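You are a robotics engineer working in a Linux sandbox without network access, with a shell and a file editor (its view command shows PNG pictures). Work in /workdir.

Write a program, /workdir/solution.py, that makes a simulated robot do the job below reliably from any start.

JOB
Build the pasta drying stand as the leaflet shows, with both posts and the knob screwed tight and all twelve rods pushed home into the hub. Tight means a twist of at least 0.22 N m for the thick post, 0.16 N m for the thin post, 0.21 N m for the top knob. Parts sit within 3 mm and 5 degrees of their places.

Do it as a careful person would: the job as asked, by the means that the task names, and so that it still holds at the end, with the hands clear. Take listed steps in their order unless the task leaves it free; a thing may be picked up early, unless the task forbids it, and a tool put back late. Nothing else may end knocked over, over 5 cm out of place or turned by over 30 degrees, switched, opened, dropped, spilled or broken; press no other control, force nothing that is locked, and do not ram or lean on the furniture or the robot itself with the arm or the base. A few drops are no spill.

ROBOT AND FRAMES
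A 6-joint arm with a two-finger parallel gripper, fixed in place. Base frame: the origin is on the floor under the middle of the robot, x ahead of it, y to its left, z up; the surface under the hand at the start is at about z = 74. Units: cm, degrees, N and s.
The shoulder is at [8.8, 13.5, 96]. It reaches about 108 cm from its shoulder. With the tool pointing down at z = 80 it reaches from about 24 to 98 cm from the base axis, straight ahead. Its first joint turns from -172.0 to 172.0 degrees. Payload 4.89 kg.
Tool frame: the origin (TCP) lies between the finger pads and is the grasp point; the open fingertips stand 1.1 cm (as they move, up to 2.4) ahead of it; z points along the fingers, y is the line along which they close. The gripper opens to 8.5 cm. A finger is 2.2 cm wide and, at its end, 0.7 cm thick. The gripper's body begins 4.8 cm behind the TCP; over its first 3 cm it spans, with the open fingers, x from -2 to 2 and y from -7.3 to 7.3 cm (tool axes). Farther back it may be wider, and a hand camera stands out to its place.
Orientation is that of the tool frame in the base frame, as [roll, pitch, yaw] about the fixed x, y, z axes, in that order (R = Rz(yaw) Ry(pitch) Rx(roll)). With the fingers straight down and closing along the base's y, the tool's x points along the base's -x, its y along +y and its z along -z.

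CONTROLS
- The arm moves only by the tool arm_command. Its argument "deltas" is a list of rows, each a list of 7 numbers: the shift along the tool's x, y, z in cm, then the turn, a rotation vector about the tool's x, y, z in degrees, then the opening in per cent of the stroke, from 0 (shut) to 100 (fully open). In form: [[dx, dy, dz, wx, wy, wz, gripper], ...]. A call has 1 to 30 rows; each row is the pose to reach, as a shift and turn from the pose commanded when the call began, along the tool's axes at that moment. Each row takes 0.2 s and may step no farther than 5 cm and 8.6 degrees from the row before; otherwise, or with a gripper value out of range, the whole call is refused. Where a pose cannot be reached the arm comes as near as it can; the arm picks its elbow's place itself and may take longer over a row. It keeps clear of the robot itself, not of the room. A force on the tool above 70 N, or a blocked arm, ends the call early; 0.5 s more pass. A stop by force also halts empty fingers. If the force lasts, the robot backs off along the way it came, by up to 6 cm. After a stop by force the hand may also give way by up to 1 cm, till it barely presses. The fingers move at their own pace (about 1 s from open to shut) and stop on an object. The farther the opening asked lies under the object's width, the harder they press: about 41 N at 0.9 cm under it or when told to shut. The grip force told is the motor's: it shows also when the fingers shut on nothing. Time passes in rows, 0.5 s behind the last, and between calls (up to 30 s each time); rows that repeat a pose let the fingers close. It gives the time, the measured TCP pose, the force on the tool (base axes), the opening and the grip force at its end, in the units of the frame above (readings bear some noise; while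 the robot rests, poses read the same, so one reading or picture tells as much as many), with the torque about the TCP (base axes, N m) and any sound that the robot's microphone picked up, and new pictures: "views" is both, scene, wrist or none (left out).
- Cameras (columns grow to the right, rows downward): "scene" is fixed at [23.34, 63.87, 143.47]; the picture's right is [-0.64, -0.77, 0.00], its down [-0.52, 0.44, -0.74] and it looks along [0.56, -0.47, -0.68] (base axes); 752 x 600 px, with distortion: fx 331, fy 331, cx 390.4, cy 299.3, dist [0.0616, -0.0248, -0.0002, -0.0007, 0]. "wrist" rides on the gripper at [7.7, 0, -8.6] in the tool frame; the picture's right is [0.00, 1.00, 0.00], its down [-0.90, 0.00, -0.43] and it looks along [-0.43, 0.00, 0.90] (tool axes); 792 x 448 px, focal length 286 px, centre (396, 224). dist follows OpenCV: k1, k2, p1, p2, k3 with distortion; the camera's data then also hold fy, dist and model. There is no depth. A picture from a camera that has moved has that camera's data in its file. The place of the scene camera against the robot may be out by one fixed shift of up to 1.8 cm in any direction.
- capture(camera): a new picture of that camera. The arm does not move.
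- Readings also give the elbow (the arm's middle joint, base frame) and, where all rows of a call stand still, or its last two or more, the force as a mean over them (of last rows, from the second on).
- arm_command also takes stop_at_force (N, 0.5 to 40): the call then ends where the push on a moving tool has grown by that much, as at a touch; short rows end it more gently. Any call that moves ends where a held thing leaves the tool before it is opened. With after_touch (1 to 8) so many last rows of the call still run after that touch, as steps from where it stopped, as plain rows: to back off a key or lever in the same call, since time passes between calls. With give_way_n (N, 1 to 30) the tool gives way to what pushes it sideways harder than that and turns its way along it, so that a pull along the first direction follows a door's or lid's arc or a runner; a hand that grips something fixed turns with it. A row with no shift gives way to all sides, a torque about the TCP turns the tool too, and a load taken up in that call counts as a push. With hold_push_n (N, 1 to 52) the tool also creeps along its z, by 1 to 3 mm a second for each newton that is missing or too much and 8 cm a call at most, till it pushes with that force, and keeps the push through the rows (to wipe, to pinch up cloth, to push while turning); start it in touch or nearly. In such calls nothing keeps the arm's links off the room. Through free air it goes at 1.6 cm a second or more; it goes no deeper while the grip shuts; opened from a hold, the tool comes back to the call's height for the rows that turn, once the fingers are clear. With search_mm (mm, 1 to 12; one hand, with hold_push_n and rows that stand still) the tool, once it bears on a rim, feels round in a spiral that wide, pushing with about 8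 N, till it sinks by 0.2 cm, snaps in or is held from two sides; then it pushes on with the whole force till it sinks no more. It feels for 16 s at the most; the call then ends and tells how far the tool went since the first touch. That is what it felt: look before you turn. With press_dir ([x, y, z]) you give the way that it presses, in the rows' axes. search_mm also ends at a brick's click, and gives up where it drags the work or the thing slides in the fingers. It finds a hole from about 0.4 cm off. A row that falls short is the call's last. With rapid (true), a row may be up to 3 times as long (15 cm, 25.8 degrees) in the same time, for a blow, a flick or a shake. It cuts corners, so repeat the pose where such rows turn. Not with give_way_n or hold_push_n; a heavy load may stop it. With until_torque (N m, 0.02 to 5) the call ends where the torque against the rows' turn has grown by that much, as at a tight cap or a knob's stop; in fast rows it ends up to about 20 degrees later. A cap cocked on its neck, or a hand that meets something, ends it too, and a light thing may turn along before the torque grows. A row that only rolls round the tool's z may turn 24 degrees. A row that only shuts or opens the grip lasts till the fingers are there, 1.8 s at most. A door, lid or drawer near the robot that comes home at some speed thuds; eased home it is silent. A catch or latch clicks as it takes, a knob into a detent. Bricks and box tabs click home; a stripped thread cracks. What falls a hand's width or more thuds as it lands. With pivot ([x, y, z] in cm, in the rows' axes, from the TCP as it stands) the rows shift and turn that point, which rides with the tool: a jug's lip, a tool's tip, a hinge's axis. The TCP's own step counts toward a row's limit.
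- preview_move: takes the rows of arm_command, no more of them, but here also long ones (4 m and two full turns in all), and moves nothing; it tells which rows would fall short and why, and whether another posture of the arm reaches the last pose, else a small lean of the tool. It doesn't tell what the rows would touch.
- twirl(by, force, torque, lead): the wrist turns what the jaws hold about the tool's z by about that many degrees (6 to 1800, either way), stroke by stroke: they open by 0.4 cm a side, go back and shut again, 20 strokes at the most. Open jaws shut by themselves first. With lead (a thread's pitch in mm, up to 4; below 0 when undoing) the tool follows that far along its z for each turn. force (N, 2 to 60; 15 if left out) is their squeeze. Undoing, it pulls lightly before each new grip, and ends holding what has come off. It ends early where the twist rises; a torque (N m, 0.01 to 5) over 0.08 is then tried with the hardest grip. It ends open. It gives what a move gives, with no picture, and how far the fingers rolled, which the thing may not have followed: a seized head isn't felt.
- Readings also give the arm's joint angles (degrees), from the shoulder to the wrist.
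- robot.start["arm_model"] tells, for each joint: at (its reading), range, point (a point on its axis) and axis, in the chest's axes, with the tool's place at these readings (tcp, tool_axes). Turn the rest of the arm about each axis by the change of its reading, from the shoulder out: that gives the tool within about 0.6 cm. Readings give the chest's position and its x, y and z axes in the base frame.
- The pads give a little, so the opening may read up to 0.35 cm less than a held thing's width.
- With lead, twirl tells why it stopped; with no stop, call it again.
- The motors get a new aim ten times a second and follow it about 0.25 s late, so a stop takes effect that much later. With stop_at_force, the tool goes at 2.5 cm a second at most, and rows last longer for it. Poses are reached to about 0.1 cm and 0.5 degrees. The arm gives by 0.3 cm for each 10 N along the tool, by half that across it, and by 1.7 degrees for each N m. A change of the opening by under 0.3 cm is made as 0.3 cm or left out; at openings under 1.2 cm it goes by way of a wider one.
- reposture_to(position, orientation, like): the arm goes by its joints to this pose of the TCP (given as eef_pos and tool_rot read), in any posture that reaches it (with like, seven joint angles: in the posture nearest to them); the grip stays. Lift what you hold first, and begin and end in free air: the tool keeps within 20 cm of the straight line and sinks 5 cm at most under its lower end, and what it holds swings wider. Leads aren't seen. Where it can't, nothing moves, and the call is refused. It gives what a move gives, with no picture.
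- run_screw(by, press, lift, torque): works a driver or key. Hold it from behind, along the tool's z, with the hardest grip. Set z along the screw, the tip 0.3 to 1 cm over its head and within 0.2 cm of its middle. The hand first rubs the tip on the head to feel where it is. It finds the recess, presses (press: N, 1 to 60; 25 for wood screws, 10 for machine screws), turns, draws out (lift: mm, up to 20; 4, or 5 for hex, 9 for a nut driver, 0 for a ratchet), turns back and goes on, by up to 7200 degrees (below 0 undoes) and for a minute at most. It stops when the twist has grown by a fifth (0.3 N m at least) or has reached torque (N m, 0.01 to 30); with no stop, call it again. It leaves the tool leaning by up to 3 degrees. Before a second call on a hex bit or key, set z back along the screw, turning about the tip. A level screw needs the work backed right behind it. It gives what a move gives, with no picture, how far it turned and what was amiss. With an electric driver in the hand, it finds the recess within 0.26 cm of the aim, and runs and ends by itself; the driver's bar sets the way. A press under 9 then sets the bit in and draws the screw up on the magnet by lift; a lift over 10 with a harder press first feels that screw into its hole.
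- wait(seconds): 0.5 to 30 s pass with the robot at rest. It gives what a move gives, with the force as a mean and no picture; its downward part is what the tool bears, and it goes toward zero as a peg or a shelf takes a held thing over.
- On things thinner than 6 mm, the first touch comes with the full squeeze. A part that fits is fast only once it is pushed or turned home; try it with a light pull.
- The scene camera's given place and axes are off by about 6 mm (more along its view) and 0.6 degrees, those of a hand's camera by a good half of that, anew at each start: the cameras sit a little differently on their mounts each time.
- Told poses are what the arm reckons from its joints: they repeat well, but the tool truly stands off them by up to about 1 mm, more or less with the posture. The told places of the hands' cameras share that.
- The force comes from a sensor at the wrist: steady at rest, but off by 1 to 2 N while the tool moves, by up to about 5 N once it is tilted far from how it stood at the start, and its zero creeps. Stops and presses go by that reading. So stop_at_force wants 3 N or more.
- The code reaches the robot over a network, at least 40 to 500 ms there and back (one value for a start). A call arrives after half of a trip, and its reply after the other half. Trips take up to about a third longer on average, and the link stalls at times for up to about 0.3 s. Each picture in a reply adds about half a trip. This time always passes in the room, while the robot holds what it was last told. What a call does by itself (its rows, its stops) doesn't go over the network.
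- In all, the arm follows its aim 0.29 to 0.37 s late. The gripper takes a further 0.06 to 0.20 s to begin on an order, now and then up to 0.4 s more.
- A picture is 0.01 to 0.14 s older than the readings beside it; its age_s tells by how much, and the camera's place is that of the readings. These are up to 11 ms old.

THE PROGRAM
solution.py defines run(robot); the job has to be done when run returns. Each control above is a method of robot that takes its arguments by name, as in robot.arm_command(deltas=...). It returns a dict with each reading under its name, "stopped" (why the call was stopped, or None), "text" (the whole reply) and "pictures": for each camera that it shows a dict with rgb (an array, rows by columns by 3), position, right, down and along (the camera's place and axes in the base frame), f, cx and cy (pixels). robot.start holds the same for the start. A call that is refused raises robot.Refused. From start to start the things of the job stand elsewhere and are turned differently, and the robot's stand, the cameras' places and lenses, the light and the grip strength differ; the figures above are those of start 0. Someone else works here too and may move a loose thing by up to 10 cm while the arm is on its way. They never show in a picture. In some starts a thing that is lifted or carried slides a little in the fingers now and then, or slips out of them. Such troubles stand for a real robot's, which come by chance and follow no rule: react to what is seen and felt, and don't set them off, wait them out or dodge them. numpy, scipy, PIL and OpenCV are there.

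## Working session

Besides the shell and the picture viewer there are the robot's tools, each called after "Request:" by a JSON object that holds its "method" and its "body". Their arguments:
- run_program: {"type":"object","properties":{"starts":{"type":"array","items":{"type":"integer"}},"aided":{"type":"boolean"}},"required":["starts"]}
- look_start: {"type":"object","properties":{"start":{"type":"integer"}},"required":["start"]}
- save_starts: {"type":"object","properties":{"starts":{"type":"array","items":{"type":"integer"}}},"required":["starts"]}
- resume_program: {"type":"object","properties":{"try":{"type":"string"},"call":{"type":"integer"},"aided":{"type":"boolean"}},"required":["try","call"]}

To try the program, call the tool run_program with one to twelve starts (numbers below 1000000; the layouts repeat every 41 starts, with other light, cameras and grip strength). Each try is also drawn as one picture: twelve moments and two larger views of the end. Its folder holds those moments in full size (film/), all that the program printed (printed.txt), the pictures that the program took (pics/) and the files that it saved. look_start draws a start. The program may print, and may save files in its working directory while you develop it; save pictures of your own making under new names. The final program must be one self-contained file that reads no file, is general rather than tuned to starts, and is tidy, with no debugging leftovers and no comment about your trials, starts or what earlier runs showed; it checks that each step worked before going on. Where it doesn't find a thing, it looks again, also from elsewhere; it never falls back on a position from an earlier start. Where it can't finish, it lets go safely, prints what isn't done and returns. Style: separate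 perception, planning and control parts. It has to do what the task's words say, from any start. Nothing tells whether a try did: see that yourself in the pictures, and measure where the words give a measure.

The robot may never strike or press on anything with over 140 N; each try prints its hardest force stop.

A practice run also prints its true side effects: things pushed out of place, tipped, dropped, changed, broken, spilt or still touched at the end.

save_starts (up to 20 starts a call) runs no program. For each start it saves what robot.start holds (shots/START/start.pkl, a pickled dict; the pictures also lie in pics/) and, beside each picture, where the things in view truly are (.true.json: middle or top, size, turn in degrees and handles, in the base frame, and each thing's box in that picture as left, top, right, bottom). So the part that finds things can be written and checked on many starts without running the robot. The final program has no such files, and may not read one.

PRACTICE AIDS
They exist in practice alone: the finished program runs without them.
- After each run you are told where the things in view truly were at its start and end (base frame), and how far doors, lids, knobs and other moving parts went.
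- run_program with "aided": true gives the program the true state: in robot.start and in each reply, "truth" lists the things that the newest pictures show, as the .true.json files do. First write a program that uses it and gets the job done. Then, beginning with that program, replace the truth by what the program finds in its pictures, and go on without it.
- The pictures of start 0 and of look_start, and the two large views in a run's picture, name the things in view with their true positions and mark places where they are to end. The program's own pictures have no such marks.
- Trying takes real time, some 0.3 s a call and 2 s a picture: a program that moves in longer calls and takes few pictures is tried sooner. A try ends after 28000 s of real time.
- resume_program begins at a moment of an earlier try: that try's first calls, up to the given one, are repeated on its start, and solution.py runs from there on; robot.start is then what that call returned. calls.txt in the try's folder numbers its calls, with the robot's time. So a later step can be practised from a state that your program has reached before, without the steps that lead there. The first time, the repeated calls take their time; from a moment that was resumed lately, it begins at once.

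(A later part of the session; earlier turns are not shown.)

```bash
cd /workdir; cat src/50_job.py | tail -c +28700
```

```text
self):
        """Brings the held rod before its hole. Gives the tool pose at which it will be home."""
        for _ in range(3):
            view, target = self.present(), self.target(ROD)
            left = np.cross(Z, target.axis)
            aside = hole_offset(view, target.at(HOLE_DEPTH), target.axis)
            if aside is None:
                return self.bringing(target)
            if abs(aside) < 0.4:
                tip = fit_held(view, self.load.now, IN_PINCH).base - self.load.now.base
                return self.bringing(target).shifted(left * (aside - left @ view.tool.R @ tip))
            self.scene.phase += np.degrees(aside / HUB.radius)
        raise Mishap("the hole is not where it should be")

    def insert_rod(self):
        arm, home, out = self.arm, self.line_up(), self.target(ROD).axis
        for sideways, up in ROD_NUDGES:
            line = home.shifted(np.cross(Z, out) * sideways + Z * up)
            arm.travel([line.shifted(out * (HOLE_DEPTH + 0.3))], 1)
            unloaded = arm.force
            arm.ease(-out, 1.4, 0.05, 6)
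            if self.push_home(home, out, unloaded):
                self.scene.filled.add(self.hole)
                self.release()
                return
            back = arm.aim.R @ self.load.now.axis * (HOLE_DEPTH + 0.6 - (arm.pose.p - home.p) @ out)
            arm.feel([(arm.aim.shifted(back), 0.15)], 10)
        arm.travel([home.shifted(out * (HOLE_DEPTH + HOVER))], 1)
        raise Mishap("the rod did not go into its hole")

    def push_home(self, home, out, unloaded):
        """Pushes on a held rod whose end is in its hole. Tells whether it bears on the bottom."""
        arm = self.arm

        def short():
            self.check_grip()
            return (arm.pose.p - home.p) @ out

        for _ in range(3):
            if not -1.2 < short() < HOLE_DEPTH - 0.5:
                break
            arm.ease(-out, max(short(), 0) + 0.4, 0.06, 4)
            if short() < 0.5 and arm.bear(-out, unloaded, 3) and short() < 0.35:
                return True
        return False

    def check_rods(self):
        """Looks at the rods from above, pushes home any that stands out and replaces any that has gone."""
        scene = self.scene
        for _ in range(4):
            self.fill(RODS)
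            views, proud = self.look_closely(scene.mounted(HUB).centre, 30, 3), {}
            for hole in range(RODS):
                place = scene.rod_in(hole)
                rod, support = fit_mounted(views, place, solids_of(scene.stand()[:len(STACK)]))
                if support < 0.45:
                    scene.filled.remove(hole)
                elif (rod.at(ROD.length) - place.at(ROD.length)) @ place.axis > 0.18:
                    proud[hole] = rod
            if len(scene.filled) == RODS and not proud:
                return
            for self.hole, rod in proud.items():
                self.press_in(rod)
        raise Stuck("a rod does not stay home")

    def press_in(self, rod):
        """Grips a rod that stands out of its hole and pushes it home."""
        scene, place = self.scene, self.target(ROD)
        scene.filled.remove(self.hole)
        scene.loose.append(rod)
        try:
            self.take(rod)
            self.push_home(self.bringing(place), place.axis, self.arm.force)
        finally:
            scene.loose = [thing for thing in scene.loose if thing.apart(rod) > 3]
            scene.filled.add(self.hole)
            self.let_go()

    # ---- the whole ----------------------------------------------------------

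    def persist(self, step, *arguments):
        """Runs a step, and again after a mishap."""
        for attempt in range(ATTEMPTS):
            try:
                if attempt:
                    self.recover()
                return step(*arguments)
            except Mishap as mishap:
                print(f"Trying again: {mishap}.")
        raise Stuck("a step failed again and again")

    def let_go(self):
        """Opens the fingers, unless they are open, and draws them back."""
        arm, load, self.load = self.arm, self.load, None
        if load or arm.opening < arm.width - 0.1:
            arm.grip(max(arm.width + 1.4, load.grasp.opening if load else 0))
        self.draw_back()

    def recover(self):
        """Frees the hand: puts back what it holds, or finds the part that it has lost."""
        scene, load, where = self.scene, self.load, self.arm.pose.p
        if load and self.holds():
            self.put_back()
            return
        self.let_go()
        if load:
            part = load.now.part
            if norm(flat(where - self.target(part).centre)) > 14 or not self.inspect(self.target(part)):
                self.seek(part, where)
            elif part is ROD:
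                scene.filled.add(self.hole)
            else:
                scene.built.append(part)

    def build(self):
        self.survey()
        self.persist(self.mount, DISH)
        for part in STACK[2:]:
            self.persist(self.make_handy, part)
        for part in STACK[2:]:
            self.persist(self.mount, part)
        self.persist(self.measure_holes)
        for count in range(1, RODS + 1):
            self.persist(self.fill, count)
        self.persist(self.check_rods)

    def withdraw(self):
        """Lets go of whatever is held, on the table if it can, and clears the work."""
        arm = self.arm
        try:
            if self.load and self.holds():
                self.put_back()
            self.let_go()
            self.go(overview(azimuth(arm.aim.p - BASE_AXIS), 48), STROKE)
        except (Mishap, Stuck) as trouble:
            print(f"The hand could not be cleared: {trouble}.")


def run(robot):
    builder = Builder(robot)
    try:
        builder.build()
    except Exception as trouble:     # whatever ends the work, the hand has to let go safely
        print(f"Not finished ({trouble}). Left to do: {', '.join(builder.scene.missing()) or 'the last check'}.")
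    builder.withdraw()
```

```bash
cd /workdir; cat src/20_perception.py
```

```text
# =============================================================================
# Perception
# =============================================================================

# Takes log RGB to tones: log brightness, log red/green and log blue/green.
MIX = np.array([[1 / 3, 1, 0], [1 / 3, -1, -1], [1 / 3, 0, 1]], np.float32)
# Mean and spread of each colour's tones, against those of the table top.
COLOURS = {
    "table": ((-0.10, 0.00, 0.00), (0.22, 0.03, 0.04)),
    "white": ((0.45, 0.035, -0.01), (0.16, 0.03, 0.04)),
    "dark": ((-1.00, 0.04, -0.02), (0.30, 0.06, 0.06)),
    "tile": ((0.00, 0.26, -0.11), (0.30, 0.05, 0.04)),
    "blue": ((-0.30, -0.27, 0.44), (0.35, 0.10, 0.13)),
    "red": ((-0.35, 0.80, -0.07), (0.40, 0.20, 0.08)),
    "brass": ((-0.30, 0.26, -0.62), (0.50, 0.08, 0.15)),
    "wood": ((-0.35, 0.32, -0.32), (0.35, 0.06, 0.08)),
    "beige": ((0.18, 0.16, -0.23), (0.24, 0.035, 0.055)),
}
# The thick post's dark wood takes in the other browns, as its sheen and shade do.
WALNUT = ((-0.85, 0.32, -0.17), (0.45, 0.08, 0.13))

# How far a thing may be from where it is expected: shifts in cm, then turns in degrees.
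ON_TABLE = np.array([3, 3, 0.02, 0.1, 0.1, 20])
ON_STUD = np.array([0.3, 0.3, 0.5, 0.3, 0.3, 0.3])
ANYHOW = np.array([3, 3, 1, 10, 10, 20])
IN_HOLE = np.array([0.1, 0.1, 1, 3, 3, 0.1])
IN_FINGERS = np.array([0.5, 0.03, 0.5, 0.3, 2, 0.3])
IN_PINCH = np.array([1, 0.3, 1, 3, 10, 5])
MOUNT_SLACK = np.array([0.4, 0.4, 0.6, 0.4, 0.4, 0.4])


def sample(image, pixels):
    return map_coordinates(image, [pixels[..., 1], pixels[..., 0]], np.float32, order=1, mode="nearest")


def tones_of(rgb):
    return np.log(rgb + 6) @ MIX


def colour_shares(tones):
    """For each colour, an image of the belief, from 0 to 255, that a pixel has it."""
    def weight(mean, spread):
        distance = (((tones - np.float32(mean)) / np.float32(spread)) ** 2).sum(axis=2)
        return (1 + distance / 8) ** -5.5 / float(np.prod(spread))

    weights, walnut = {name: weight(*model) for name, model in COLOURS.items()}, weight(*WALNUT)
    total = sum(weights.values())
    shares = {name: w / total for name, w in weights.items()}
    shares["walnut"] = (walnut + weights["wood"] + weights["tile"]) / (walnut + total)
    return {name: (255 * share).astype(np.uint8) for name, share in shares.items()}


class Camera:
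    """What all wrist pictures share: the mount's error and the light's colour on the table."""

    def __init__(self):
        self.error = np.zeros(6)
        self.tint = None

    def table_colour(self, tones):
        """The table's tone in one picture, taken from its smooth, grey areas."""
        smooth = cv2.GaussianBlur(tones[..., 0], (0, 0), 1.5)
        rough = cv2.blur(abs(cv2.Laplacian(smooth, -1)), (15, 15))
        calm = tones[:250:2, ::2][rough[:250:2, ::2] < 0.008]
        tint = np.zeros(2) if self.tint is None else self.tint
        grey = calm
        for width in (0.2, 0.08, 0.04) if self.tint is None else (0.04,):
            near = calm[abs(calm[:, 1:] - tint).max(axis=1) < width]
            if len(near) > 500:
                grey, tint = near, np.median(near[:, 1:], axis=0)
        if len(grey) == 0:
            grey = tones.reshape(-1, 3)
        return np.array([np.percentile(grey[:, 0], 45), *(tint if self.tint is None else self.tint)])


class View:
    """One wrist picture, with where it was taken from."""

    def __init__(self, picture, tool, opening, camera):
        self.camera, self.tool = camera, tool
        self.told = Pose(np.array(picture["position"], float),
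                         np.column_stack([picture[k] for k in ("right", "down", "along")]))
        self.focal, self.middle = picture["f"], np.array([picture["cx"], picture["cy"]])
        rgb = cv2.GaussianBlur(np.asarray(picture["rgb"], np.float32), (0, 0), 0.7)
        self.size = np.array(rgb.shape[1::-1])
        self.planes = cv2.split(np.rint(rgb).astype(np.uint8))
        tones = tones_of(rgb)
        self.table = camera.table_colour(tones)
        self.shares = colour_shares(tones - np.float32(self.table))
        self.hand = [box(tool, *spans) for spans in finger_boxes(opening)]
        self.hand.append(box(tool, (-2, 2), (-7.3, 7.3), (-9, -5.4)))

    @property
    def pose(self):
        return self.told @ small_motion(self.camera.error)

    def project(self, points):
        q = self.pose.local(points)
        return self.middle + self.focal * q[..., :2] / np.maximum(q[..., 2:], 0.01)

    def sees(self, points, solids=()):
        (u, v), eye = np.moveaxis(self.project(points), -1, 0), self.pose.p
        seen = (u > 2) & (u < self.size[0] - 3) & (v > 2) & (v < self.size[1] - 3)
        framed = points[seen]
        seen[seen] = ~np.any([solid.hides(eye, framed) for solid in (*self.hand, *solids)], axis=0)
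        return seen

    def colour_at(self, colour, points):
        u, v = np.moveaxis(np.clip(np.rint(self.project(points)), 0, self.size - 1).astype(int), -1, 0)
        return self.shares[colour][v, u] / 255

    def rgb_at(self, pixels):
        return np.stack([sample(plane, pixels) for plane in self.planes], axis=-1)

    def brightness_at(self, points):
        return tones_of(self.rgb_at(self.project(points)))[..., 0]

    def signal_at(self, pixels):
        """Brightness and two colour differences, in units of the table's brightness."""
        return self.rgb_at(pixels) @ (MIX * [1, 1.5, 1.5]) / np.exp(self.table[0])


# ---- finding things by colour and shape -------------------------------------

def grid(middle, reach, step):
    """Points on the table within a distance of a place."""
    ticks = np.arange(-reach, reach + step / 2, step)
    offsets = np.stack([*np.meshgrid(ticks, ticks), np.zeros((len(ticks),) * 2)], axis=-1).reshape(-1, 3)
    return flat(middle) + Z * TABLE + offsets[norm(offsets, axis=1) <= reach]


def colour_seen(views, colour, points, solids=()):
    """The mean belief in a colour at points, over the views that see them; 0 if none does."""
    total, count = np.zeros((2, *points.shape[:-1]))
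    for view in views:
        seen = view.sees(points, solids)
        total += seen * view.colour_at(colour, points)
        count += seen
    return total / np.maximum(count, 1)


def contrast(views, colour, probes, solids):
    """How much more of a colour each candidate has just inside its outline than just outside."""
    total = weight = 0
    for view in views:
        inner, outer = probes(view.pose.p)
        seen = view.sees(inner, solids) & view.sees(outer, solids)
        gain = seen * (view.colour_at(colour, inner) - view.colour_at(colour, outer))
        trust = seen.mean(axis=-1) ** 3
        total = total + trust * gain.sum(axis=-1) / np.maximum(seen.sum(axis=-1), 1)
        weight = weight + trust
    return total / np.maximum(weight, 0.5)


def cylinder_outline(eye, centres, axes, length, radius, sides):
    """Points round the outlines of many cylinders as seen from an eye."""
    sight = centres - eye
    side = unit(np.cross(axes, sight))
    front = np.cross(side, axes) * -np.sign(dot(axes, sight) + 1e-9)[:, None]
    arc = np.radians([30, 70, 110, 150])
    flank = np.linspace(-0.8, 0.8, sides)
    around = np.concatenate([arc, -arc, np.zeros(sides), np.full(sides, np.pi)])[:, None]
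    along = np.concatenate([np.ones(4), -np.ones(4), flank, flank])[:, None]
    return (centres[:, None] + axes[:, None] * along * length / 2
            + radius * (side[:, None] * np.cos(around) + front[:, None] * np.sin(around)))


def likeness(views, part, centres, axes, solids=()):
    """How well the pictures show the part at each of many places."""
    gap, sides = np.clip(0.25 * part.radius, 0.3, 0.8), int(part.length / 2) + 1

    def probes(some, eye):
        return [cylinder_outline(eye, centres[some], axes[some], part.length + 2 * grow, part.radius + grow, sides)
                for grow in (-gap, gap)]

    batches = [slice(i, i + 2000) for i in range(0, len(centres), 2000)]
    return np.concatenate([[], *(contrast(views, part.colour, partial(probes, some), solids) for some in batches)])


def candidates(views, part, area, floor=0.0, tilt=0, solids=(), most=1):
    """The likeliest places of a part that rests at a height over the area, its axis tilted so far from upright."""
    ways = heading(np.arange(0, 360, 30 if tilt else 360)) * np.sin(np.radians(tilt)) + Z * np.cos(np.radians(tilt))
    centres = area + Z * (floor + part.rise(ways[0]))
    probes = heading(np.arange(0, 360, 90)) * 0.85 * part.radius if part.radius > 6 else np.zeros((1, 3))
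    centres = centres[colour_seen(views, part.colour, centres[:, None] + probes, solids).mean(axis=1) > 0.3]
    if tilt == 90:
        centres, axes = lines_through(centres, part)
    else:
        centres, axes = np.repeat(centres, len(ways), axis=0), np.tile(ways, (len(centres), 1))
        for share in (0.4, -0.4) if part.radius < 6 else ():
            keep = colour_seen(views, part.colour, centres + share * part.length * axes, solids) > 0.3
            centres, axes = centres[keep], axes[keep]
    scores, found = likeness(views, part, centres, axes, solids), []
    while len(found) < most and np.any(scores > 0.35):
        best = scores.argmax()
        found.append(Thing.about(part, centres[best], axes[best]))
        scores[found[-1].solids()[0].distance(centres) < 0.4] = 0
    return found


def lines_through(spots, part):
    """The middles and directions of level lines, as long as a part, that run through the spots."""
    tree, ways = KDTree(spots), heading(np.arange(0, 180, min(15, 50 * part.radius / part.length)))
    centres, axes = np.repeat(spots, len(ways), axis=0), np.tile(ways, (len(spots), 1))
    gaps = np.zeros(len(centres))
    for share in (0.42, -0.42, 0.14, -0.14, 0.28, -0.28, 0.35, -0.35):
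        gaps += tree.query(centres + share * part.length * axes, distance_upper_bound=0.4)[0] > 0.4
        centres, axes, gaps = centres[gaps < 2], axes[gaps < 2], gaps[gaps < 2]
    return centres, axes


def find_table(views, near):
    """The frame in the middle of the table top, x pointing away from the robot."""
    ticks = np.arange(-130, 131.0)
    cells = np.stack([*np.meshgrid(ticks, ticks, indexing="ij"), np.zeros((len(ticks),) * 2)], axis=-1)
    middle = flat(near) + Z * TABLE
    top = colour_seen(views, "table", cells + middle).astype(np.float32)
    size, best = np.array(TABLE_SIZE[::-1], int), (-np.inf, None)
    for yaw in azimuth(near) + np.arange(-80, 80, 1.0):
        turned = sample(top, (cells @ turn(Z * yaw).T)[..., 1::-1] - ticks[0])
        inner, whole, outer = (cv2.boxFilter(turned, -1, tuple(map(int, size + grow)), normalize=False)
                               for grow in (-5, 1, 7))
        score = (whole - inner) - (outer - whole)
        cell = np.unravel_index(score.argmax(), score.shape)
        best = max(best, (score[cell], upright(upright(middle, yaw).world(cells[cell]), yaw)), key=lambda b: b[0])
    return best[1]


def on_sheet(spots, backs, sideways, up):
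    """Points on the leaflet's sheet, for many middles of its lower edge and directions in which it leans back."""
    slopes = backs * np.sin(np.radians(LEAFLET_LEAN)) + Z * np.cos(np.radians(LEAFLET_LEAN))
    return spots[:, None] + np.cross(Z, backs)[:, None] * np.c_[sideways] + slopes[:, None] * np.c_[up]


def best_sheet(views, spots, backs, gaps):
    """The frame on the likeliest of many places of the leaflet's lower edge, and its score."""
    edge, rise = np.linspace(-19, 19, 9), np.linspace(2, LEAFLET_SLANT - 3, 9)

    def probes(gap, eye):
        flanks = {grow: np.full(9, LEAFLET_WIDTH / 2 + grow) for grow in (-gap, gap)}
        return [on_sheet(spots, backs, [*edge, *flank, *-flank], [*np.full(9, -grow), *rise, *rise])
                for grow, flank in flanks.items()]

    scores = np.mean([contrast(views, "white", partial(probes, gap), ()) for gap in gaps], axis=0)
    return upright(spots[scores.argmax()], azimuth(backs[scores.argmax()])), scores.max()


def find_leaflet(views, table, area):
    """The frame on the leaflet's lower edge, or None."""
    spots = area[colour_seen(views, "white", area + Z * 0.5) > 0.3]
    yaws = np.arange(0, 360, 2.0)
    spots, backs = np.repeat(spots, len(yaws), axis=0), np.tile(heading(yaws), (len(spots), 1))
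    stands = from_edge(table, spots + backs * LEAFLET_DEPTH / 2) > 0
    spots, backs = spots[stands], backs[stands]
    for sideways, up, colour in ((19, 0.8, "white"), (-19, 0.8, "white"), (0, -2.5, "table")):
        keep = colour_seen(views, colour, on_sheet(spots, backs, [sideways], [up])[:, 0]) > 0.3
        spots, backs = spots[keep], backs[keep]
    if len(spots) == 0:
        return None
    frame, score = best_sheet(views, spots, backs, (0.7,))
    return frame if score > 0.4 else None


def measure_leaflet(views, frame):
    """Refines the frame on the leaflet's lower edge."""
    for step in (0.5, 0.4, 0.15):
        x, y, yaw = step * np.array(list(product(range(-3, 4), repeat=3))).T
        spots, backs = frame.world(np.column_stack([x, y, 0 * x])), heading(azimuth(frame.R[:, 0]) + 2 * yaw)
        frame = best_sheet(views, spots, backs, (0.2, 0.4, 0.7))[0]
    return frame


# ---- measuring things by their edges ----------------------------------------

def outline(view, thing):
    """Points on a thing's visible outline and bore, with their outward normals in the picture."""
    frame, solids, pieces = thing.frame, thing.solids(), []
    circle = heading(np.arange(0, 360, 7.5))
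    for i, lump in enumerate(thing.part.lumps):
        rings = np.vstack([circle * r + Z * h for h, r in lump])
        pieces.append((rings, 1, solids[:i] + solids[i + 1:len(thing.part.lumps)]))
    if thing.part.hole:
        height, radius = thing.part.hole
        pieces.append((circle * radius + Z * height * (frame.local(view.pose.p)[2] > 0), -1, []))
    points, normals = [np.zeros((0, 3))], [np.zeros((0, 2))]
    for rings, outward, own in pieces:
        rings = frame.world(rings)
        rings = rings[view.pose.local(rings)[:, 2] > 1]
        if len(rings) < 3:
            continue
        pixels = view.project(rings)
        hull = cv2.convexHull(pixels.astype(np.float32), returnPoints=False)[:, 0]
        hull = np.append(hull, hull[0])
        steps = np.diff(pixels[hull], axis=0)
        run = np.append(0, np.cumsum(norm(steps, axis=1)))
        marks = np.linspace(0, run[-1], int(np.clip(run[-1] / 3, 12, 150)), endpoint=False)
        spots = np.column_stack([np.interp(marks, run, c) for c in rings[hull].T])
        along = unit(steps[np.searchsorted(run, marks, "right") - 1])
        seen = view.sees(spots, own)
        points.append(spots[seen])
        normals.append(outward * along[seen, ::-1] * [1, -1])
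    return np.vstack(points), np.vstack(normals)


@dataclass
class Edges:
    """Where a picture shows edges near a thing's outline."""
    points: np.ndarray     # on the outline
    slopes: np.ndarray     # pixels along the normal for each cm that a point moves
    offsets: np.ndarray    # pixels from the outline to the edge
    weights: np.ndarray

    def rows(self, frame):
        """How the outline's offsets change with a small motion in a frame."""
        twist = np.radians(np.cross(self.points - frame.p, self.slopes))
        return np.hstack([self.slopes @ frame.R, twist @ frame.R])

    @property
    def met(self):
        """Which points of the outline lie on an edge of the right colour."""
        return (abs(self.offsets) < np.maximum(1.2, 0.09 * norm(self.slopes, axis=1))) & (self.weights > 0.25)

    def support(self):
        return self.met.sum() / max(len(self.met), 12)


def find_edges(view, thing, reach, solids=()):
    """Looks across the outline, up to reach cm to either side, for the part's edge."""
    points, normals = outline(view, thing)
    seen = view.sees(points, solids)
    points, normals = points[seen], normals[seen]
    pose, pixels = view.pose, view.project(points)
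    scale = view.focal / pose.local(points)[:, 2:]
    slopes = scale * np.column_stack([normals, -dot(normals, pixels - view.middle) / view.focal]) @ pose.R.T
    width = np.maximum(reach * scale, 2.0)
    span = np.ceil(width.max(initial=0)) + 4
    steps = np.arange(-span, span + 0.25, 0.5)
    lines = pixels[:, None] + normals[:, None] * steps[:, None]
    change = 2 * norm(gaussian_filter1d(view.signal_at(lines), 1.4, axis=1, order=1), axis=-1)
    own = gaussian_filter1d(sample(view.shares[thing.part.colour], lines) / 255, 1.5, axis=1)
    inside, outside = np.roll(own, 5, axis=1), np.roll(own, -5, axis=1)
    merit = np.minimum(change / 0.05, 1) * (0.4 * inside + 0.6 * np.maximum(inside - outside, 0) + 0.05)
    peaks = (change >= np.roll(change, 1, axis=1)) & (change > np.roll(change, -1, axis=1))
    merit *= peaks & (abs(steps) <= width)
    best = np.argmax(merit * np.sqrt(change) * (1 - 0.4 * (steps / width) ** 2), axis=1)
    i, best = np.arange(len(best)), np.clip(best, 1, len(steps) - 2)
    before, peak, after = (change[i, best + k] for k in (-1, 0, 1))
    shift = 0.5 * (after - before) / np.maximum(2 * peak - before - after, 1e-9)
    return Edges(points, slopes, steps[best] + 0.5 * np.clip(shift, -1, 1), merit[i, best])


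def agreement(view, thing, solids=()):
    """A thing's support if each way that its outline faces counts alike, a rod's ends as much as its sides."""
    edges = find_edges(view, thing, 0.15, solids)
    ways = unit(edges.slopes)
    shares = 1 / np.maximum((ways @ ways.T > 0.85).sum(axis=1), 5)
    return shares @ edges.met / max(shares.sum(), 1)


def robust_step(rows, offsets, weights, x, slack):
    """A least-squares step that discounts stray edges and keeps x within its slack."""
    step = np.zeros(len(x))
    for scale in (8, 4, 2, 1, 0.7, 0.5, 0.5):
        w = weights / (1 + ((offsets - rows @ step) / scale) ** 2) / 2
        step = np.linalg.solve((rows.T * w) @ rows + np.diag(slack ** -2.0),
                               (rows.T * w) @ offsets - x / slack ** 2)
    return step


def fit(views, thing, slack, solids=(), frame=None, reach=0.8):
    """Moves a thing, within its slack in a frame, onto the pictures' edges. Gives its support too."""
    frame = frame or upright(thing.centre)
    x = np.zeros(6)
    for narrowing in (1, 0.5, 0.25, 0.15, 0.15):
        moved = thing.moved(frame @ small_motion(x) @ frame.inverse())
        found = [find_edges(view, moved, reach * narrowing, solids) for view in views]
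        edges = Edges(*(np.concatenate(c) for c in zip(*(vars(e).values() for e in found))))
        pivot = frame.shifted(frame.R @ x[:3])
        x = x + robust_step(edges.rows(pivot), edges.offsets, edges.weights, x, slack)
    return thing.moved(frame @ small_motion(x) @ frame.inverse()), edges.support()


def fit_loose(view, guess, solids):
    """Fits a part that rests on or over the table, if it lies also farther along its axis. Gives its support too."""
    fits = [fit([view], guess.slid(by), ON_TABLE, solids) for by in ((0, 1.2, -1.2) if guess.lying else (0,))]
    return max(fits, key=lambda f: agreement(view, f[0], solids))


def fit_mounted(views, place, solids):
    """Fits a part on its stud or in its hole, where it may stand out a little. Gives its support too."""
    slack, frame = IN_HOLE if place.part is ROD else ON_STUD, place.slid(HOLE_DEPTH / 2).frame
    fits = [fit(views, place.slid(by), slack, solids, frame, 0.6) for by in (0, 0.8, 1.6)]
    return max(fits, key=lambda f: f[1])


def calibrate(camera, views, things, solids=()):
    """Finds the camera mount's error from upright things seen in several views; refines them too."""
    slack = np.concatenate([MOUNT_SLACK, np.full(2 * len(things), 5.0)])
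    for reach in (1.5, 0.8, 0.4, 0.2, 0.15):
        rows, offsets, weights = [], [], []
        for view, (i, thing) in product(views, enumerate(things)):
            edges = find_edges(view, thing, reach, solids)
            block = np.zeros((len(edges.offsets), len(slack)))
            block[:, :6] = -edges.rows(view.pose)
            block[:, 6 + 2 * i:8 + 2 * i] = edges.slopes[:, :2]
            rows.append(block)
            offsets.append(edges.offsets)
            weights.append(edges.weights)
        x = np.concatenate([camera.error, np.zeros(2 * len(things))])
        step = robust_step(np.vstack(rows), np.concatenate(offsets), np.concatenate(weights), x, slack)
        camera.error = camera.error + step[:6]
        things = [replace(t, base=t.base + [*d, 0]) for t, d in zip(things, step[6:].reshape(-1, 2))]
    return things


def stud_contrast(views, thing, solids=()):
    """How strongly something stands out where the thing's stud should be."""
    spots = thing.base + thing.axis * np.linspace(thing.part.length + 0.3, thing.part.stud - 0.2, 8)[:, None]
    side, strengths = across(thing.axis)[0], [0.0]
    for view in views:
        seen = spots[view.sees(spots, [*solids, thing.solids()[0]])]
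        lines = view.signal_at(view.project(seen[:, None] + side * np.arange(-0.7, 0.8, 0.1)[:, None]))[..., 0]
        strengths.extend(abs(np.diff(lines, 2)).sum(axis=1))
    return np.mean(strengths)


def right_way_round(views, thing, solids=()):
    """Tells the top end of a lying part from its bottom."""
    both = (thing, thing.reversed())
    if thing.part.stud:
        return max(both, key=lambda t: stud_contrast(views, t, solids))
    if thing.part is KNOB:
        return max((fit(views, t, ON_TABLE, solids, reach=0.5) for t in both), key=lambda f: f[1])[0]
    return thing


def fit_fallen(views, guess, solids):
    """Fits a part that may have come to rest tilted or overturned.

    Gives its support too, less some doubt: more for a small part, whose tilt hardly shows.
    """
    leans = Z * np.array([[-0.45], [-0.2], [0.2], [0.45]]) if guess.lying else 0.55 * heading(np.arange(0, 360, 60))
    best = fit(views, guess, ANYHOW, solids)
    for lean in leans if best[1] < 0.7 else ():
        tilted = Thing.about(guess.part, guess.centre, unit(guess.axis + lean))
        best = max(best, fit(views, tilted, ANYHOW, solids, reach=1.2), key=lambda f: f[1])
    thing, support = best
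    if thing.part is HUB:
        overturned, other = fit(views, thing.reversed(), ANYHOW, solids)
        thing, support = (overturned, other) if other > support + 0.14 else best
    return thing, support - (0.25 if thing.part in (COLLAR, KNOB) else 0.06)


def credible(views, thing, solids):
    """Whether a fitted thing clears the table and, if it is as thin as a rod, stands out by its colour too."""
    if thing.centre[2] - thing.part.rise(thing.axis) < TABLE - 0.3:
        return False
    return thing.part is not ROD or likeness(views, ROD, thing.centre[None], thing.axis[None], solids)[0] > 0.5


def find_parts(views, part, area, solids, most, floors, fallen=False):
    """Looks for loose parts that rest on floors at some heights over the table."""
    tilts = [0] * (part is not ROD) + [90] * (part.radius < 2) + [20, 45] * (fallen and part in (THICK, THIN))
    guesses = [guess for floor, tilt in product(floors, tilts)
               for guess in candidates(views, part, area, floor, tilt, solids, most + 1)]
    fits = [fit(views, guess, ON_TABLE, solids) for guess in guesses if guess.lying or guess.axis[2] > 0.99]
    fits += [fit_fallen(views, guess, solids) for guess in guesses if fallen]
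    found = []
    for thing, support in sorted(fits, key=lambda f: -f[1]):
        new = all(other.solids()[0].distance(thing.centre) > 0.4 for other in found)
        if support > 0.55 and new and credible(views, thing, solids):
            found.append(right_way_round(views, thing, solids) if thing.lying else thing)
    return found[:most]


def hole_phase(views, hub, solids=()):
    """The azimuth of one of the hub's side holes, from the dark spots round its rim; or None."""
    angles, wave = np.arange(0, 360, 0.5), 0
    ways = heading(angles)
    for view in views:
        spots = hub.base + ways * HUB.radius + Z * (HOLE_HEIGHT + np.array([-0.25, 0, 0.25]))[:, None, None]
        tone = view.brightness_at(spots).mean(axis=0)
        tone = tone - gaussian_filter1d(tone, 30, mode="wrap")
        aside = wrap(angles - azimuth(view.pose.p - hub.base))
        window = np.cos(np.radians(2 * aside)) ** 2 * (abs(aside) < 45) * view.sees(spots[1], solids)
        wave -= np.sum(window * tone * np.exp(1j * np.radians(RODS * angles))) / max(window.sum(), 30)
    return np.degrees(np.angle(wave)) / RODS if abs(wave) > 0.1 * len(views) else None


def hole_offset(view, mouth, out):
    """How far to the left of its expected place a hole in the hub's rim is seen; or None."""
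    plane = np.array([np.cross(Z, out), Z])
    shifts = np.array(list(product(np.arange(-1.2, 1.21, 0.02), np.arange(-0.3, 0.31, 0.05))))
    rays = heading(np.linspace(-10, 190, 15))[:, :2] @ plane
    inner, outer = (view.brightness_at(mouth + (shifts @ plane)[:, None] + rays * radius)
                    for radius in (HOLE_RADIUS - 0.07, HOLE_RADIUS + 0.07))
    scores = np.sort(outer - inner, axis=1)[:, :10].mean(axis=1)
    facing = unit(view.pose.p - mouth) @ out > 0.4
    return shifts[scores.argmax(), 0] if facing and scores.max() > 0.25 else None


def fit_held(view, guess, slack=None):
    """Fits a held part, given and returned in the tool frame."""
    if slack is None:
        slack = IN_PINCH if guess.part is DISH or abs(guess.axis[1]) > 0.7 else IN_FINGERS
    return fit([view], guess.moved(view.tool), slack, frame=view.tool @ PADS, reach=0.6)[0].moved(view.tool.inverse())


def held_agreement(view, held):
    return agreement(view, held.moved(view.tool))


def between_pads(held):
    """Whether a part, given in the tool frame, reaches in between the finger pads."""
    gap = np.array(list(product(np.linspace(-1.1, 1.1, 5), [0], np.linspace(-1, 2.3, 8))))
    return any(solid.distance(gap).min() < 0 for solid in held.solids())


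def refit_held(view, before):
    """Finds a held part again, however it may have slid between the pads; or None."""
    steps = np.arange(-2, 2.1, 0.25)
    slides = [before.moved(view.tool @ PADS @ small_motion(np.array([x, 0, z, 0, tip, 0])) @ PADS.inverse())
              for x, z, tip in product(steps, steps, range(-40, 41, 5))]
    scores = likeness([view], before.part, *np.array([(t.centre, t.axis) for t in slides]).swapaxes(0, 1))
    near, far = fit_held(view, before), fit_held(view, slides[scores.argmax()].moved(view.tool.inverse()))
    seems = far if between_pads(far) and held_agreement(view, far) > held_agreement(view, near) + 0.15 else near
    if held_agreement(view, seems) < 0.35:
        return None
    eye, ends = view.tool.local(view.pose.p), [(before.at(h), seems.at(h)) for h in (0, seems.part.length)]
    return seems if any(norm(np.cross(unit(a - eye), b - a)) > 0.12 for a, b in ends) else before
```

```bash
cd /workdir; cat src/30_planning.py
```

```text
# =============================================================================
# Planning
# =============================================================================

BASE_AXIS, SHOULDER_HEIGHT = np.array([6.0, 0.0, 0.0]), 96.0
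UPPER_ARM, FOREARM, WRIST_OFFSET, WRIST_LINK, HAND = 42.5, 39.2, 13.4, 10.0, 24.2
BODY = [Solid(upright(BASE_AXIS + Z * 50), np.array([13, 13, 50]), True),       # the robot's pedestal
        Solid(upright([-11, -15, 90]), np.array([4.5, 4.5, 90]), True)]         # the mast that stands on it
MAST_BEARING = -85.0     # the hand clears the mast up to here at any reach
ROLL_LIMIT = 171.0
EYE = np.array([7.7, 0, -8.6])     # the wrist camera's place in the tool frame
MARGIN = 2.0             # the robot passes things at this distance where it can
VERGE = 9.0              # a held part keeps this far inside the table's edges where it can
STANDOFF = 9.0           # the hand looks at a part from this far behind its grasp
LET_GO = 4.0             # it draws back this far from a part that it has set in place
LIFT = Z * 3.0           # a part leaves the table, and comes back to it, by this step
OVERHANG = 11.5          # a rod that is held farther from its end cannot be steered into its hole
HOVER = 1.2              # a held part waits this far before its stud or hole


def wrist_axes(places, pointing):
    """The wrist's centre, the normal of the arm's plane and the direction of the last wrist link."""
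    centre = places - HAND * pointing
    reach = np.maximum(norm(flat(centre - BASE_AXIS), axis=-1), WRIST_OFFSET)
    left = heading(azimuth(centre - BASE_AXIS) - np.degrees(np.arcsin(WRIST_OFFSET / reach)) + 90)
    return centre, left, unit(np.cross(pointing, left))


def roll_of(places, turns):
    """The angle of the arm's last joint."""
    link, front = wrist_axes(places, turns[..., 2])[2], -turns[..., 0]
    return np.degrees(np.arctan2(dot(np.cross(link, front), turns[..., 2]), dot(link, front)))


def rolled(places, pointing, roll):
    """Tool orientations with the fingers pointing a given way and the last joint at a given angle."""
    link, a = wrist_axes(places, pointing)[2], np.radians(roll)[..., None]
    x = -link * np.cos(a) - np.cross(pointing, link) * np.sin(a)
    return np.stack([x, np.cross(pointing, x), pointing], axis=-1)


def arm_spheres(places, turns):
    """Spheres that cover the arm's links at tool poses, their radii, and which poses are in reach."""
    pointing = turns[..., 2]
    centre, left, link = wrist_axes(places, pointing)
    shoulder = BASE_AXIS + Z * SHOULDER_HEIGHT
    wrist = centre - WRIST_LINK * link - WRIST_OFFSET * left
    span = norm(wrist - shoulder, axis=-1, keepdims=True)
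    way = (wrist - shoulder) / span
    foot = (span ** 2 + UPPER_ARM ** 2 - FOREARM ** 2) / (2 * span)
    elbow = shoulder + way * foot + np.cross(way, left) * np.sqrt(np.maximum(UPPER_ARM ** 2 - foot ** 2, 0))
    reached = ((span[:, 0] < UPPER_ARM + FOREARM - 0.45) & (span[:, 0] > 22) & (abs(dot(pointing, left)) < 0.85)
               & (abs(roll_of(places, turns)) <= ROLL_LIMIT))
    links = [((shoulder + elbow) / 2 + 13.5 * left, elbow + 13.5 * left, 4, 6.5),
             (elbow + 8 * left, elbow, 2, 6.8), (elbow, wrist, 14, 6.9),
             (wrist - 1.5 * left, centre - WRIST_LINK * link, 4, 5.2),
             (centre - (WRIST_LINK + 2) * link, centre, 4, 5.3),
             (centre - 2 * pointing, places - 9.5 * pointing, 6, 4.7)]
    spheres = np.stack([a + (b - a) * t for a, b, n, _ in links for t in np.linspace(0, 1, n)], axis=1)
    return spheres, np.concatenate([np.full(n, r) for _, _, n, r in links]), reached


def hand_spheres(opening):
    """Spheres in the tool frame that cover the fingers and the camera, and their radii."""
    points, radii = [np.array([8.2, 0, -9.7]), np.array([4.5, 0, -11.5])], [3.9, 3.0]
    for spans in finger_boxes(opening):
        ticks = [np.linspace(low, high, int((high - low) / 1.6) + 2) for low, high in spans]
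        corners = list(product(*ticks))
        points += corners
        radii += [0.0 if spans[0][1] < 1.5 else 0.6] * len(corners)
    x, y, z = np.array(points).T
    widest = np.interp(z - fingertip(opening), (-8.5, -4.6), (6.4, opening / 2 + 2.6))     # the links slant
    return np.column_stack([x, np.clip(y, -widest, widest), z]), np.array(radii)


def clearance(places, turns, opening, solids, load=None):
    """The least gap between the robot, with what it holds, and the solids; -9 where out of reach."""
    spheres, radii, reached = arm_spheres(places, turns)
    points, sizes = hand_spheres(opening)
    if load is not None:
        shell = load.shell()
        points, sizes = np.vstack([points, shell]), np.append(sizes, np.zeros(len(shell)))
    gaps = np.full(len(places), 9.0)
    hand = places[:, None] + points @ np.swapaxes(turns, 1, 2)
    for centres, margins in ((spheres, radii), (hand, sizes)):
        middle = centres.mean(axis=1)
        extent = norm(centres - middle[:, None], axis=-1).max(axis=1) + margins.max() + 3
        for solid in solids:
            near = reached & (solid.distance(middle) < extent)
            if near.any():
                gaps[near] = np.minimum(gaps[near], (solid.distance(centres[near]) - margins).min(axis=1))
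        gaps[(centres[..., 2] - margins).min(axis=1) < TABLE + 0.05] = -1
    return np.where(reached, gaps, -9.0)


def unpack(poses):
    return np.array([pose.p for pose in poses]), np.array([pose.R for pose in poses])


def between(start, goal, step, degrees=7.5):
    """Poses along a straight line, start left out, on which the last joint keeps within its range."""
    first, last = roll_of(*unpack([start, goal]))
    count = int(np.ceil(max(norm(goal.p - start.p) / step, 1)))
    while True:
        t = np.linspace(0, 1, count + 1)
        places = start.p + (goal.p - start.p) * t[:, None]
        pointing = unit(start.R[:, 2] + (goal.R[:, 2] - start.R[:, 2]) * t[:, None])
        turns = rolled(places, pointing, first + (last - first) * t)
        widest = norm(turn_vector(np.swapaxes(turns[:-1], 1, 2) @ turns[1:]), axis=1).max()
        if widest <= degrees or count > 200:
            return [Pose(*pose) for pose in zip(places[1:], turns[1:])]
        count = max(count + 1, int(count * widest / degrees))


def carried(pose, shift, lean=0.0, roll=0.0):
    """A tool pose after a shift, with the last joint and the fingers' direction changed only as told."""
    place, joint = pose.p + shift, np.clip(roll_of(pose.p, pose.R) + roll, -ROLL_LIMIT + 0.1, ROLL_LIMIT - 0.1)
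    return Pose(place, rolled(place, unit(pose.R[:, 2] + lean), joint))


def detour(start, goal, free, toll):
    """The corners of the shortest way, tolls included, with one plain step away from each end; or None."""
    def vias(end):
        shifts = [Z * rise for rise in (4, 8, 13, 19, 25, 32, 39)] + [-end.R[:, 2] * 8]
        shifts += [Z * rise + heading(azimuth(end.p - BASE_AXIS) + side) * far for rise, far, side
                   in product((3, 12, 22, 32), (8, 16), (180, 120, -120, 60, -60, 0))]
        steps = [(0.0, end)] + [(norm(shift) + 0.5 * norm(flat(shift)), carried(end, shift)) for shift in shifts]
        return [(length + toll(via), via) for length, via in steps]

    pairs = sorted(product(vias(start), vias(goal)), key=lambda ab: ab[0][0] + ab[1][0] + norm(ab[0][1].p - ab[1][1].p))
    known, tries = {start: True, goal: True}, 0
    for (_, a), (_, b) in pairs:
        for via, leg in ((a, (start, a)), (b, (b, goal))):
            if via not in known:
                known[via] = free(*leg)
        if known[a] and known[b]:
            if free(a, b):
                return [via for via in (a, b) if via not in (start, goal)] + [goal]
            tries += 1
            if tries > 200:
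                break
    return None


def ramble(start, goal, free):
    """The corners of a way found by random steps from both ends; or None."""
    random, trees = np.random.default_rng(0), ([[start]], [[goal]])
    for i in range(1500):
        own, other = trees[i % 2], trees[1 - i % 2]
        branch, size = own[random.integers(len(own))], random.uniform(0.3, 1.5)
        step = carried(branch[-1], size * random.normal([0, 0, 2], 6), size * random.normal(0, 0.15, 3),
                       size * random.normal(0, 20))
        if step.R[2, 2] > -0.5 or not free(branch[-1], step):
            continue
        own.append(branch + [step])
        link = min(other, key=lambda b: norm(b[-1].p - step.p))
        if free(step, link[-1]):
            way, corners = (own[-1] + link[::-1])[::1 if i % 2 == 0 else -1], []
            while len(way) > 1:
                way = way[max(k for k in range(1, len(way)) if k == 1 or free(way[0], way[k])):]
                corners.append(way[0])
            return corners
    return None


def route(start, goal, opening, solids, table, load):
    """The corners of a short, low way clear of the solids and of the table, if known, the goal last; or None.

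    The way keeps a margin; near an end that is tight itself, it need only be no tighter.
    """
    solids = solids + ([box(table, (-100, 100), (-100, 100), (-10, 0))] if table else [])
    ends = clearance(*unpack([start, goal]), opening, solids, load)
    if ends[1] < -2:
        return None

    def free(a, b, near):
        places, turns = unpack(between(a, b, 1.0, 5))
        away = norm(places[:, None] - [start.p, goal.p], axis=-1)
        need = np.maximum(ends, -0.3) - 0.15 + 0.2 * np.maximum(away - near, 0)
        gaps = clearance(places, turns, opening, solids, load)
        return np.all((gaps >= np.minimum(need.min(axis=1), MARGIN)) | (away[:, 0] < 1.1) & (ends[0] < -2))

    def toll(pose):
        return 3 * max(VERGE - from_edge(table, load.moved(pose).centre), 0) if load else 0

    plain = partial(detour, toll=toll)
    for search, near in ((plain, 0), (plain, 8), (ramble, 8)):
        corners = search(start, goal, partial(free, near=near))
        if corners:
            return corners
    return None


def way_out(pose, opening, solids):
    """The nearest pose in a straight line at which the open fingers are clear of a part between them; or None."""
    x, z = pose.R[:, 0], pose.R[:, 2]
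    for shift in (-5 * z, -8 * z, 5.5 * x, -5.5 * x):
        gaps = clearance(*unpack([pose, *between(pose, pose.shifted(shift), 0.5)]), opening, solids)
        if gaps.min() > max(gaps[0] - 0.2, -1) and gaps[-1] > 1.2:
            return pose.shifted(shift)
    return None


@dataclass(frozen=True, eq=False)
class Grasp:
    thing: Thing
    pose: Pose
    held: Thing          # the part in the tool frame
    opening: float       # on the way in
    width: float         # when shut on the part
    cost: float

    def carried_to(self, thing):
        """The same grasp on the part at a slightly different place."""
        R = swing(self.thing.axis, thing.axis)
        pose = Pose(thing.centre + R @ (self.pose.p - self.thing.centre), R @ self.pose.R)
        return replace(self, thing=thing, pose=pose)


def backed_off(pose, by):
    return pose.shifted(-pose.R[:, 2] * by)


def rim_pinch(yaw, flip, lean, height):
    """A tool pose, in the dish's frame, with the fingertips to both sides of its wall."""
    out, a = heading(yaw), np.radians(lean)
    z, x = -Z * np.cos(a) - out * np.sin(a), flip * np.cross(Z, out)
    return Pose(out * (6.75 + 0.22 * height) + Z * height - z * fingertip(0), np.column_stack([x, np.cross(z, x), z]))


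def rim_grasps(dish):
    """Pinches of the dish's wall. A hand that leans more than the wall does tips the dish up as it shuts."""
    for yaw, flip, lean in product(range(0, 360, 15), (1, -1), DISH_SLOPE + np.arange(0, 43, 7)):
        height = max(0.8, 0.15 + 1.85 * np.sin(np.radians(lean)))
        held = Thing(DISH, np.zeros(3), Z).moved(rim_pinch(yaw, flip, DISH_SLOPE, height).inverse())
        yield Grasp(dish, dish.frame @ rim_pinch(yaw, flip, lean, height), held, 2.2, 0.47, lean - DISH_SLOPE)


def scoop(yaw, flip, tip, bite, opening):
    """A tool pose, in the hub's frame, with a finger reaching by bite past the rim on the boss's side."""
    out, a = heading(yaw), np.radians(tip)
    z, x, pad = Z * np.sin(a) - out * np.cos(a), flip * np.cross(Z, out), Z * np.cos(a) + out * np.sin(a)
    place = out * HUB.radius + Z * HUB.length + pad * (0.15 - opening / 2) + z * (bite - fingertip(opening))
    return Pose(place, np.column_stack([x, np.cross(z, x), z]))


def scoop_grasps(hub):
    """Grasps of an overturned hub by its faces. The lower finger tips it up as the hand shuts."""
    for yaw, flip, tip, bite in product(range(0, 360, 10), (1, -1), (10, 20, 28, 33, 38, 43), (0.6, 1.6)):
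        held = Thing(HUB, np.zeros(3), Z).moved(scoop(yaw, flip, 0, bite + 0.3, HUB.length + 0.3).inverse())
        pose = hub.frame @ scoop(yaw, flip, tip, bite, STROKE)
        yield Grasp(hub, pose, held, STROKE, HUB.length, 2 * tip - 10 * bite + 16)


def top_grasps(thing):
    """Grasps from above of a standing part, the hub by its boss."""
    height, width = {THICK: (6.0, 3.6), THIN: (7.8, 2.8), HUB: (0, 3.8),
                     COLLAR: (0, 2.75), KNOB: (0.9, 3.25)}[thing.part]
    floor = HUB.length if thing.part is HUB else 0
    for yaw, lean in product(range(0, 360, 15), range(-50, 51, 10)):
        R = pointing_down(yaw, lean)
        tip = Z * max(height, floor + 0.15 + 1.12 * abs(R[2, 0])) + heading(yaw) * np.clip(lean / 60, -0.65, 0.65)
        pose = thing.frame @ Pose(tip - R[:, 2] * fingertip(width), R)
        yield Grasp(thing, pose, thing.moved(pose.inverse()), width + 1.7, width, max(0.2 * lean, -0.4 * lean))


def floor_under(thing, spot):
    """How far down the fingers may reach at a spot of a lying part. A rod that is off the table may be in a rest."""
    if thing.part is not ROD:
        return TABLE
    raised = thing.centre[2] - ROD.rise(thing.axis) > TABLE + 0.35
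    return max(spot[2] - REST_DEPTH, TABLE + raised * (REST_HEIGHT - REST_DEPTH))


def side_grasp(thing, height, front, lean, bank, cost):
    """A grasp across a lying part; the tool's -x heads along front times its axis.

    It is of no use unless the table lets the pads reach past the part's middle.
    """
    width = 2 * thing.part.radius
    R = turn(thing.axis * bank) @ pointing_down(azimuth(front * thing.axis), lean)
    spot = thing.at(height)
    depth = spot[2] - floor_under(thing, spot)
    room = (depth - 0.15 - 1.12 * abs(R[2, 0]) - (width / 2 + 1.3) * abs(R[2, 1])) / -R[2, 2]
    past = min(1.0, room)
    bite = past * np.cos(np.radians(lean)) + 1.12 * abs(np.sin(np.radians(lean)))
    pose = Pose(spot - R[:, 2] * (fingertip(width) - past), R)
    opening = width + (1.2 if thing.part is ROD else 1.8)
    cost += 15 * (1 - past) if bite > 0.25 else np.inf
    return Grasp(thing, pose, thing.moved(pose.inverse()), opening, width, cost)


def end_grasps(thing):
    """Grasps of a short, lying part by its two ends. They serve to bring it within easier reach."""
    width = thing.part.length
    for front, lean in product((1, -1), range(-50, 51, 10)):
        R = pointing_down(azimuth(np.cross(Z, front * thing.axis)), lean)
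        past = min(1.0, (thing.part.radius - 0.15 - 1.12 * abs(R[2, 0])) / -R[2, 2])
        pose = Pose(thing.centre - R[:, 2] * (fingertip(width) - past), R)
        yield Grasp(thing, pose, thing.moved(pose.inverse()), width + 1.8, width, 30 + 0.3 * abs(lean))


def grasps(thing):
    part = thing.part
    if part is DISH:
        return list(rim_grasps(thing))
    if thing.overturned:
        return list(scoop_grasps(thing))
    if not thing.lying:
        return list(top_grasps(thing))
    if part is ROD:
        return [side_grasp(rod, height, front, lean, bank,
                           2 * abs(height - 6.3) + 8 * (front > 0) + 0.3 * abs(lean) + 0.4 * abs(bank))
                for rod, height, front, lean, bank in product(
                    (thing, thing.reversed()), (6.3, 5.2, 7.4, 8.5, 10, 12.5, 14.2), (-1, 1),
                    (0, 12, -12, 22, -22, 32, -32, 42, -42, -52), (0, 15, -15))]
    sides = [side_grasp(thing, share * part.length, front, lean, bank,
                        (lean / 12) ** 2 + 0.5 * max(lean, 0) + 25 * (0.72 - share) + 0.4 * abs(bank))
             for share, front, lean, bank in product(
                 (0.72, 0.5, 0.3), (1, -1), (-50, -45, -38, -30, -22, -11, 0, 11, 22, 30, 38), (0, 20, -20))]
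    return sides + (list(end_grasps(thing)) if part in (COLLAR, KNOB) else [])


def strain(poses, gaps):
    """A cost for tool poses that are tight or near the last joint's limits."""
    return 12 * np.maximum(1.2 - gaps, 0) ** 2 + (abs(roll_of(*unpack(poses))) / 110) ** 3


def least_gap(poses, shifts, opening, solids):
    """The clearance of each pose, the least over some shifts of it."""
    places, turns = unpack(poses)
    return np.min([clearance(places + shift(turns), turns, opening, solids) for shift in shifts], axis=0)


def lead_of(target):
    """The shift from a part's place in the stand to where it waits just clear of its stud or hole."""
    return target.axis * (HOVER + (HOLE_DEPTH if target.part is ROD else stud_end(target.part) - level(target.part)))


def plan_placing(grasp, held, target, lead, solids):
    """The cost and the tool pose of the best way to set a part, given in the tool frame, at a target; or None."""
    if lead[2] < HOVER and norm(held.base) > OVERHANG:
        return None
    hand = held.frame.inverse()
    first = azimuth(Z @ target.frame.R) - azimuth(hand.R @ (Z @ grasp.pose.R)) if target.lying else 0
    spins = np.arange(0, 360, ROD_FACET if target.lying else 10)
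    poses = [target.frame @ upright(np.zeros(3), first + spin) @ hand for spin in spins]
    poses = [pose for pose in poses if angle(pose.R[:, 2], -Z) < 70]
    if not poses:
        return None
    places, turns = unpack(poses)
    gaps = least_gap(poses, (lambda R: 0, lambda R: lead, lambda R: -LET_GO * R[..., 2]), grasp.opening, solids)
    rolling = abs(roll_of(places, turns) - roll_of(grasp.pose.p, grasp.pose.R))
    costs = strain(poses, gaps) + rolling / 90 + (angle(turns[..., 2], -Z) / 12) ** 2
    costs[gaps < 0.05] = np.inf
    return (costs.min(), poses[costs.argmin()]) if np.isfinite(costs.min()) else None


def plan_transfer(thing, target, lead, solids, failed=()):
    """The best grasp of a thing with which it can be set at a target, with the cost of it all; or None.

    Tool poses like those at which a grasp has failed come last.
    """
    options = grasps(thing)
    poses = [grasp.pose for grasp in options]
    gaps = least_gap(poses, [lambda R, by=by: -by * R[..., 2] for by in (0, 4, STANDOFF)], options[0].opening, solids)
    costs = np.array([grasp.cost for grasp in options]) + strain(poses, gaps)
    places, turns = unpack(poses)
    for pose in failed:
        costs += 50 * (norm(places - pose.p, axis=1) < 3) * (angle(turns[..., 2], pose.R[:, 2]) < 13)
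    best, least, tried = None, np.inf, 0
    for i in np.argsort(costs):
        if costs[i] >= least or tried > 25:
            break
        placing = gaps[i] >= 0.1 and plan_placing(options[i], options[i].held, target, lead, solids)
        tried += bool(placing)
        if placing and costs[i] + placing[0] < least:
            least = costs[i] + placing[0]
            best = replace(options[i], cost=least)
    return best


def roomy_spots(area, table, solids, most=5):
    """Places on the table, well apart, that are within easy reach and far from all things."""
    room = np.min([solid.distance(area + Z * 2) for solid in solids] + [from_edge(table, area)], axis=0)
    merit, spots = np.minimum(room, 15) - 0.4 * np.maximum(abs(norm(flat(area - BASE_AXIS), axis=1) - 60) - 12, 0), []
    merit[room < 8] = -np.inf
    while len(spots) < most and np.isfinite(merit.max()):
        spots.append(area[merit.argmax()])
        merit[norm(area - spots[-1], axis=1) < 10] = -np.inf
    return spots


def laid_at(thing, spots):
    """The ways that a thing can be left at the spots: as it rests now, or an overturned hub righted on its rim."""
    ways = heading(np.arange(0, 360, 60))
    if thing.overturned:
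        ways = unit(ways * 0.8 + Z)
    elif not thing.lying:
        ways = [Z]
    return [Thing.about(thing.part, spot + Z * thing.part.rise(way), way) for spot, way in product(spots, ways)]


def plan_shift(thing, target, spots, solids, later_solids, limit):
    """A place to which a thing can be moved now and from which it can be taken to its target later; or None.

    Neither move may cost more than the limit.
    """
    best, least = None, np.inf
    for place in laid_at(thing, spots):
        onward = plan_transfer(place, target, lead_of(target), later_solids)
        there = onward and onward.cost < min(least, limit) and plan_transfer(thing, place, LIFT, solids)
        if there and there.cost < limit and onward.cost + 0.3 * there.cost < least:
            best, least = place, onward.cost + 0.3 * there.cost
    return best


def viewpoints(target, distance, leans, solids, screens, load=None):
    """Free tool poses that show a target past the screens, near the middle of the picture; the least twisted first."""
    poses = []
    for lean, side in product(leans, (0, 40, -40, 80, -80, 120, -120, 155, -155)):
        R = pointing_down(azimuth(target - BASE_AXIS) + side, lean)
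        eye = target - R @ [-0.3 * distance, 0, 0.95 * distance]
        if not any(screen.hides(eye, target[None])[0] for screen in screens):
            poses.append(Pose(eye - R @ EYE, R))
    gaps = clearance(*unpack(poses), STROKE, solids, load) if poses else []
    return [pose for pose, gap in zip(poses, gaps) if gap > 2]


def overview(bearing, radius):
    """A tool pose high over the table."""
    bearing = max(bearing, MAST_BEARING)
    return Pose(BASE_AXIS + heading(bearing) * radius + Z * (TABLE + 42), pointing_down(bearing, 5 * (radius > 70)))
```

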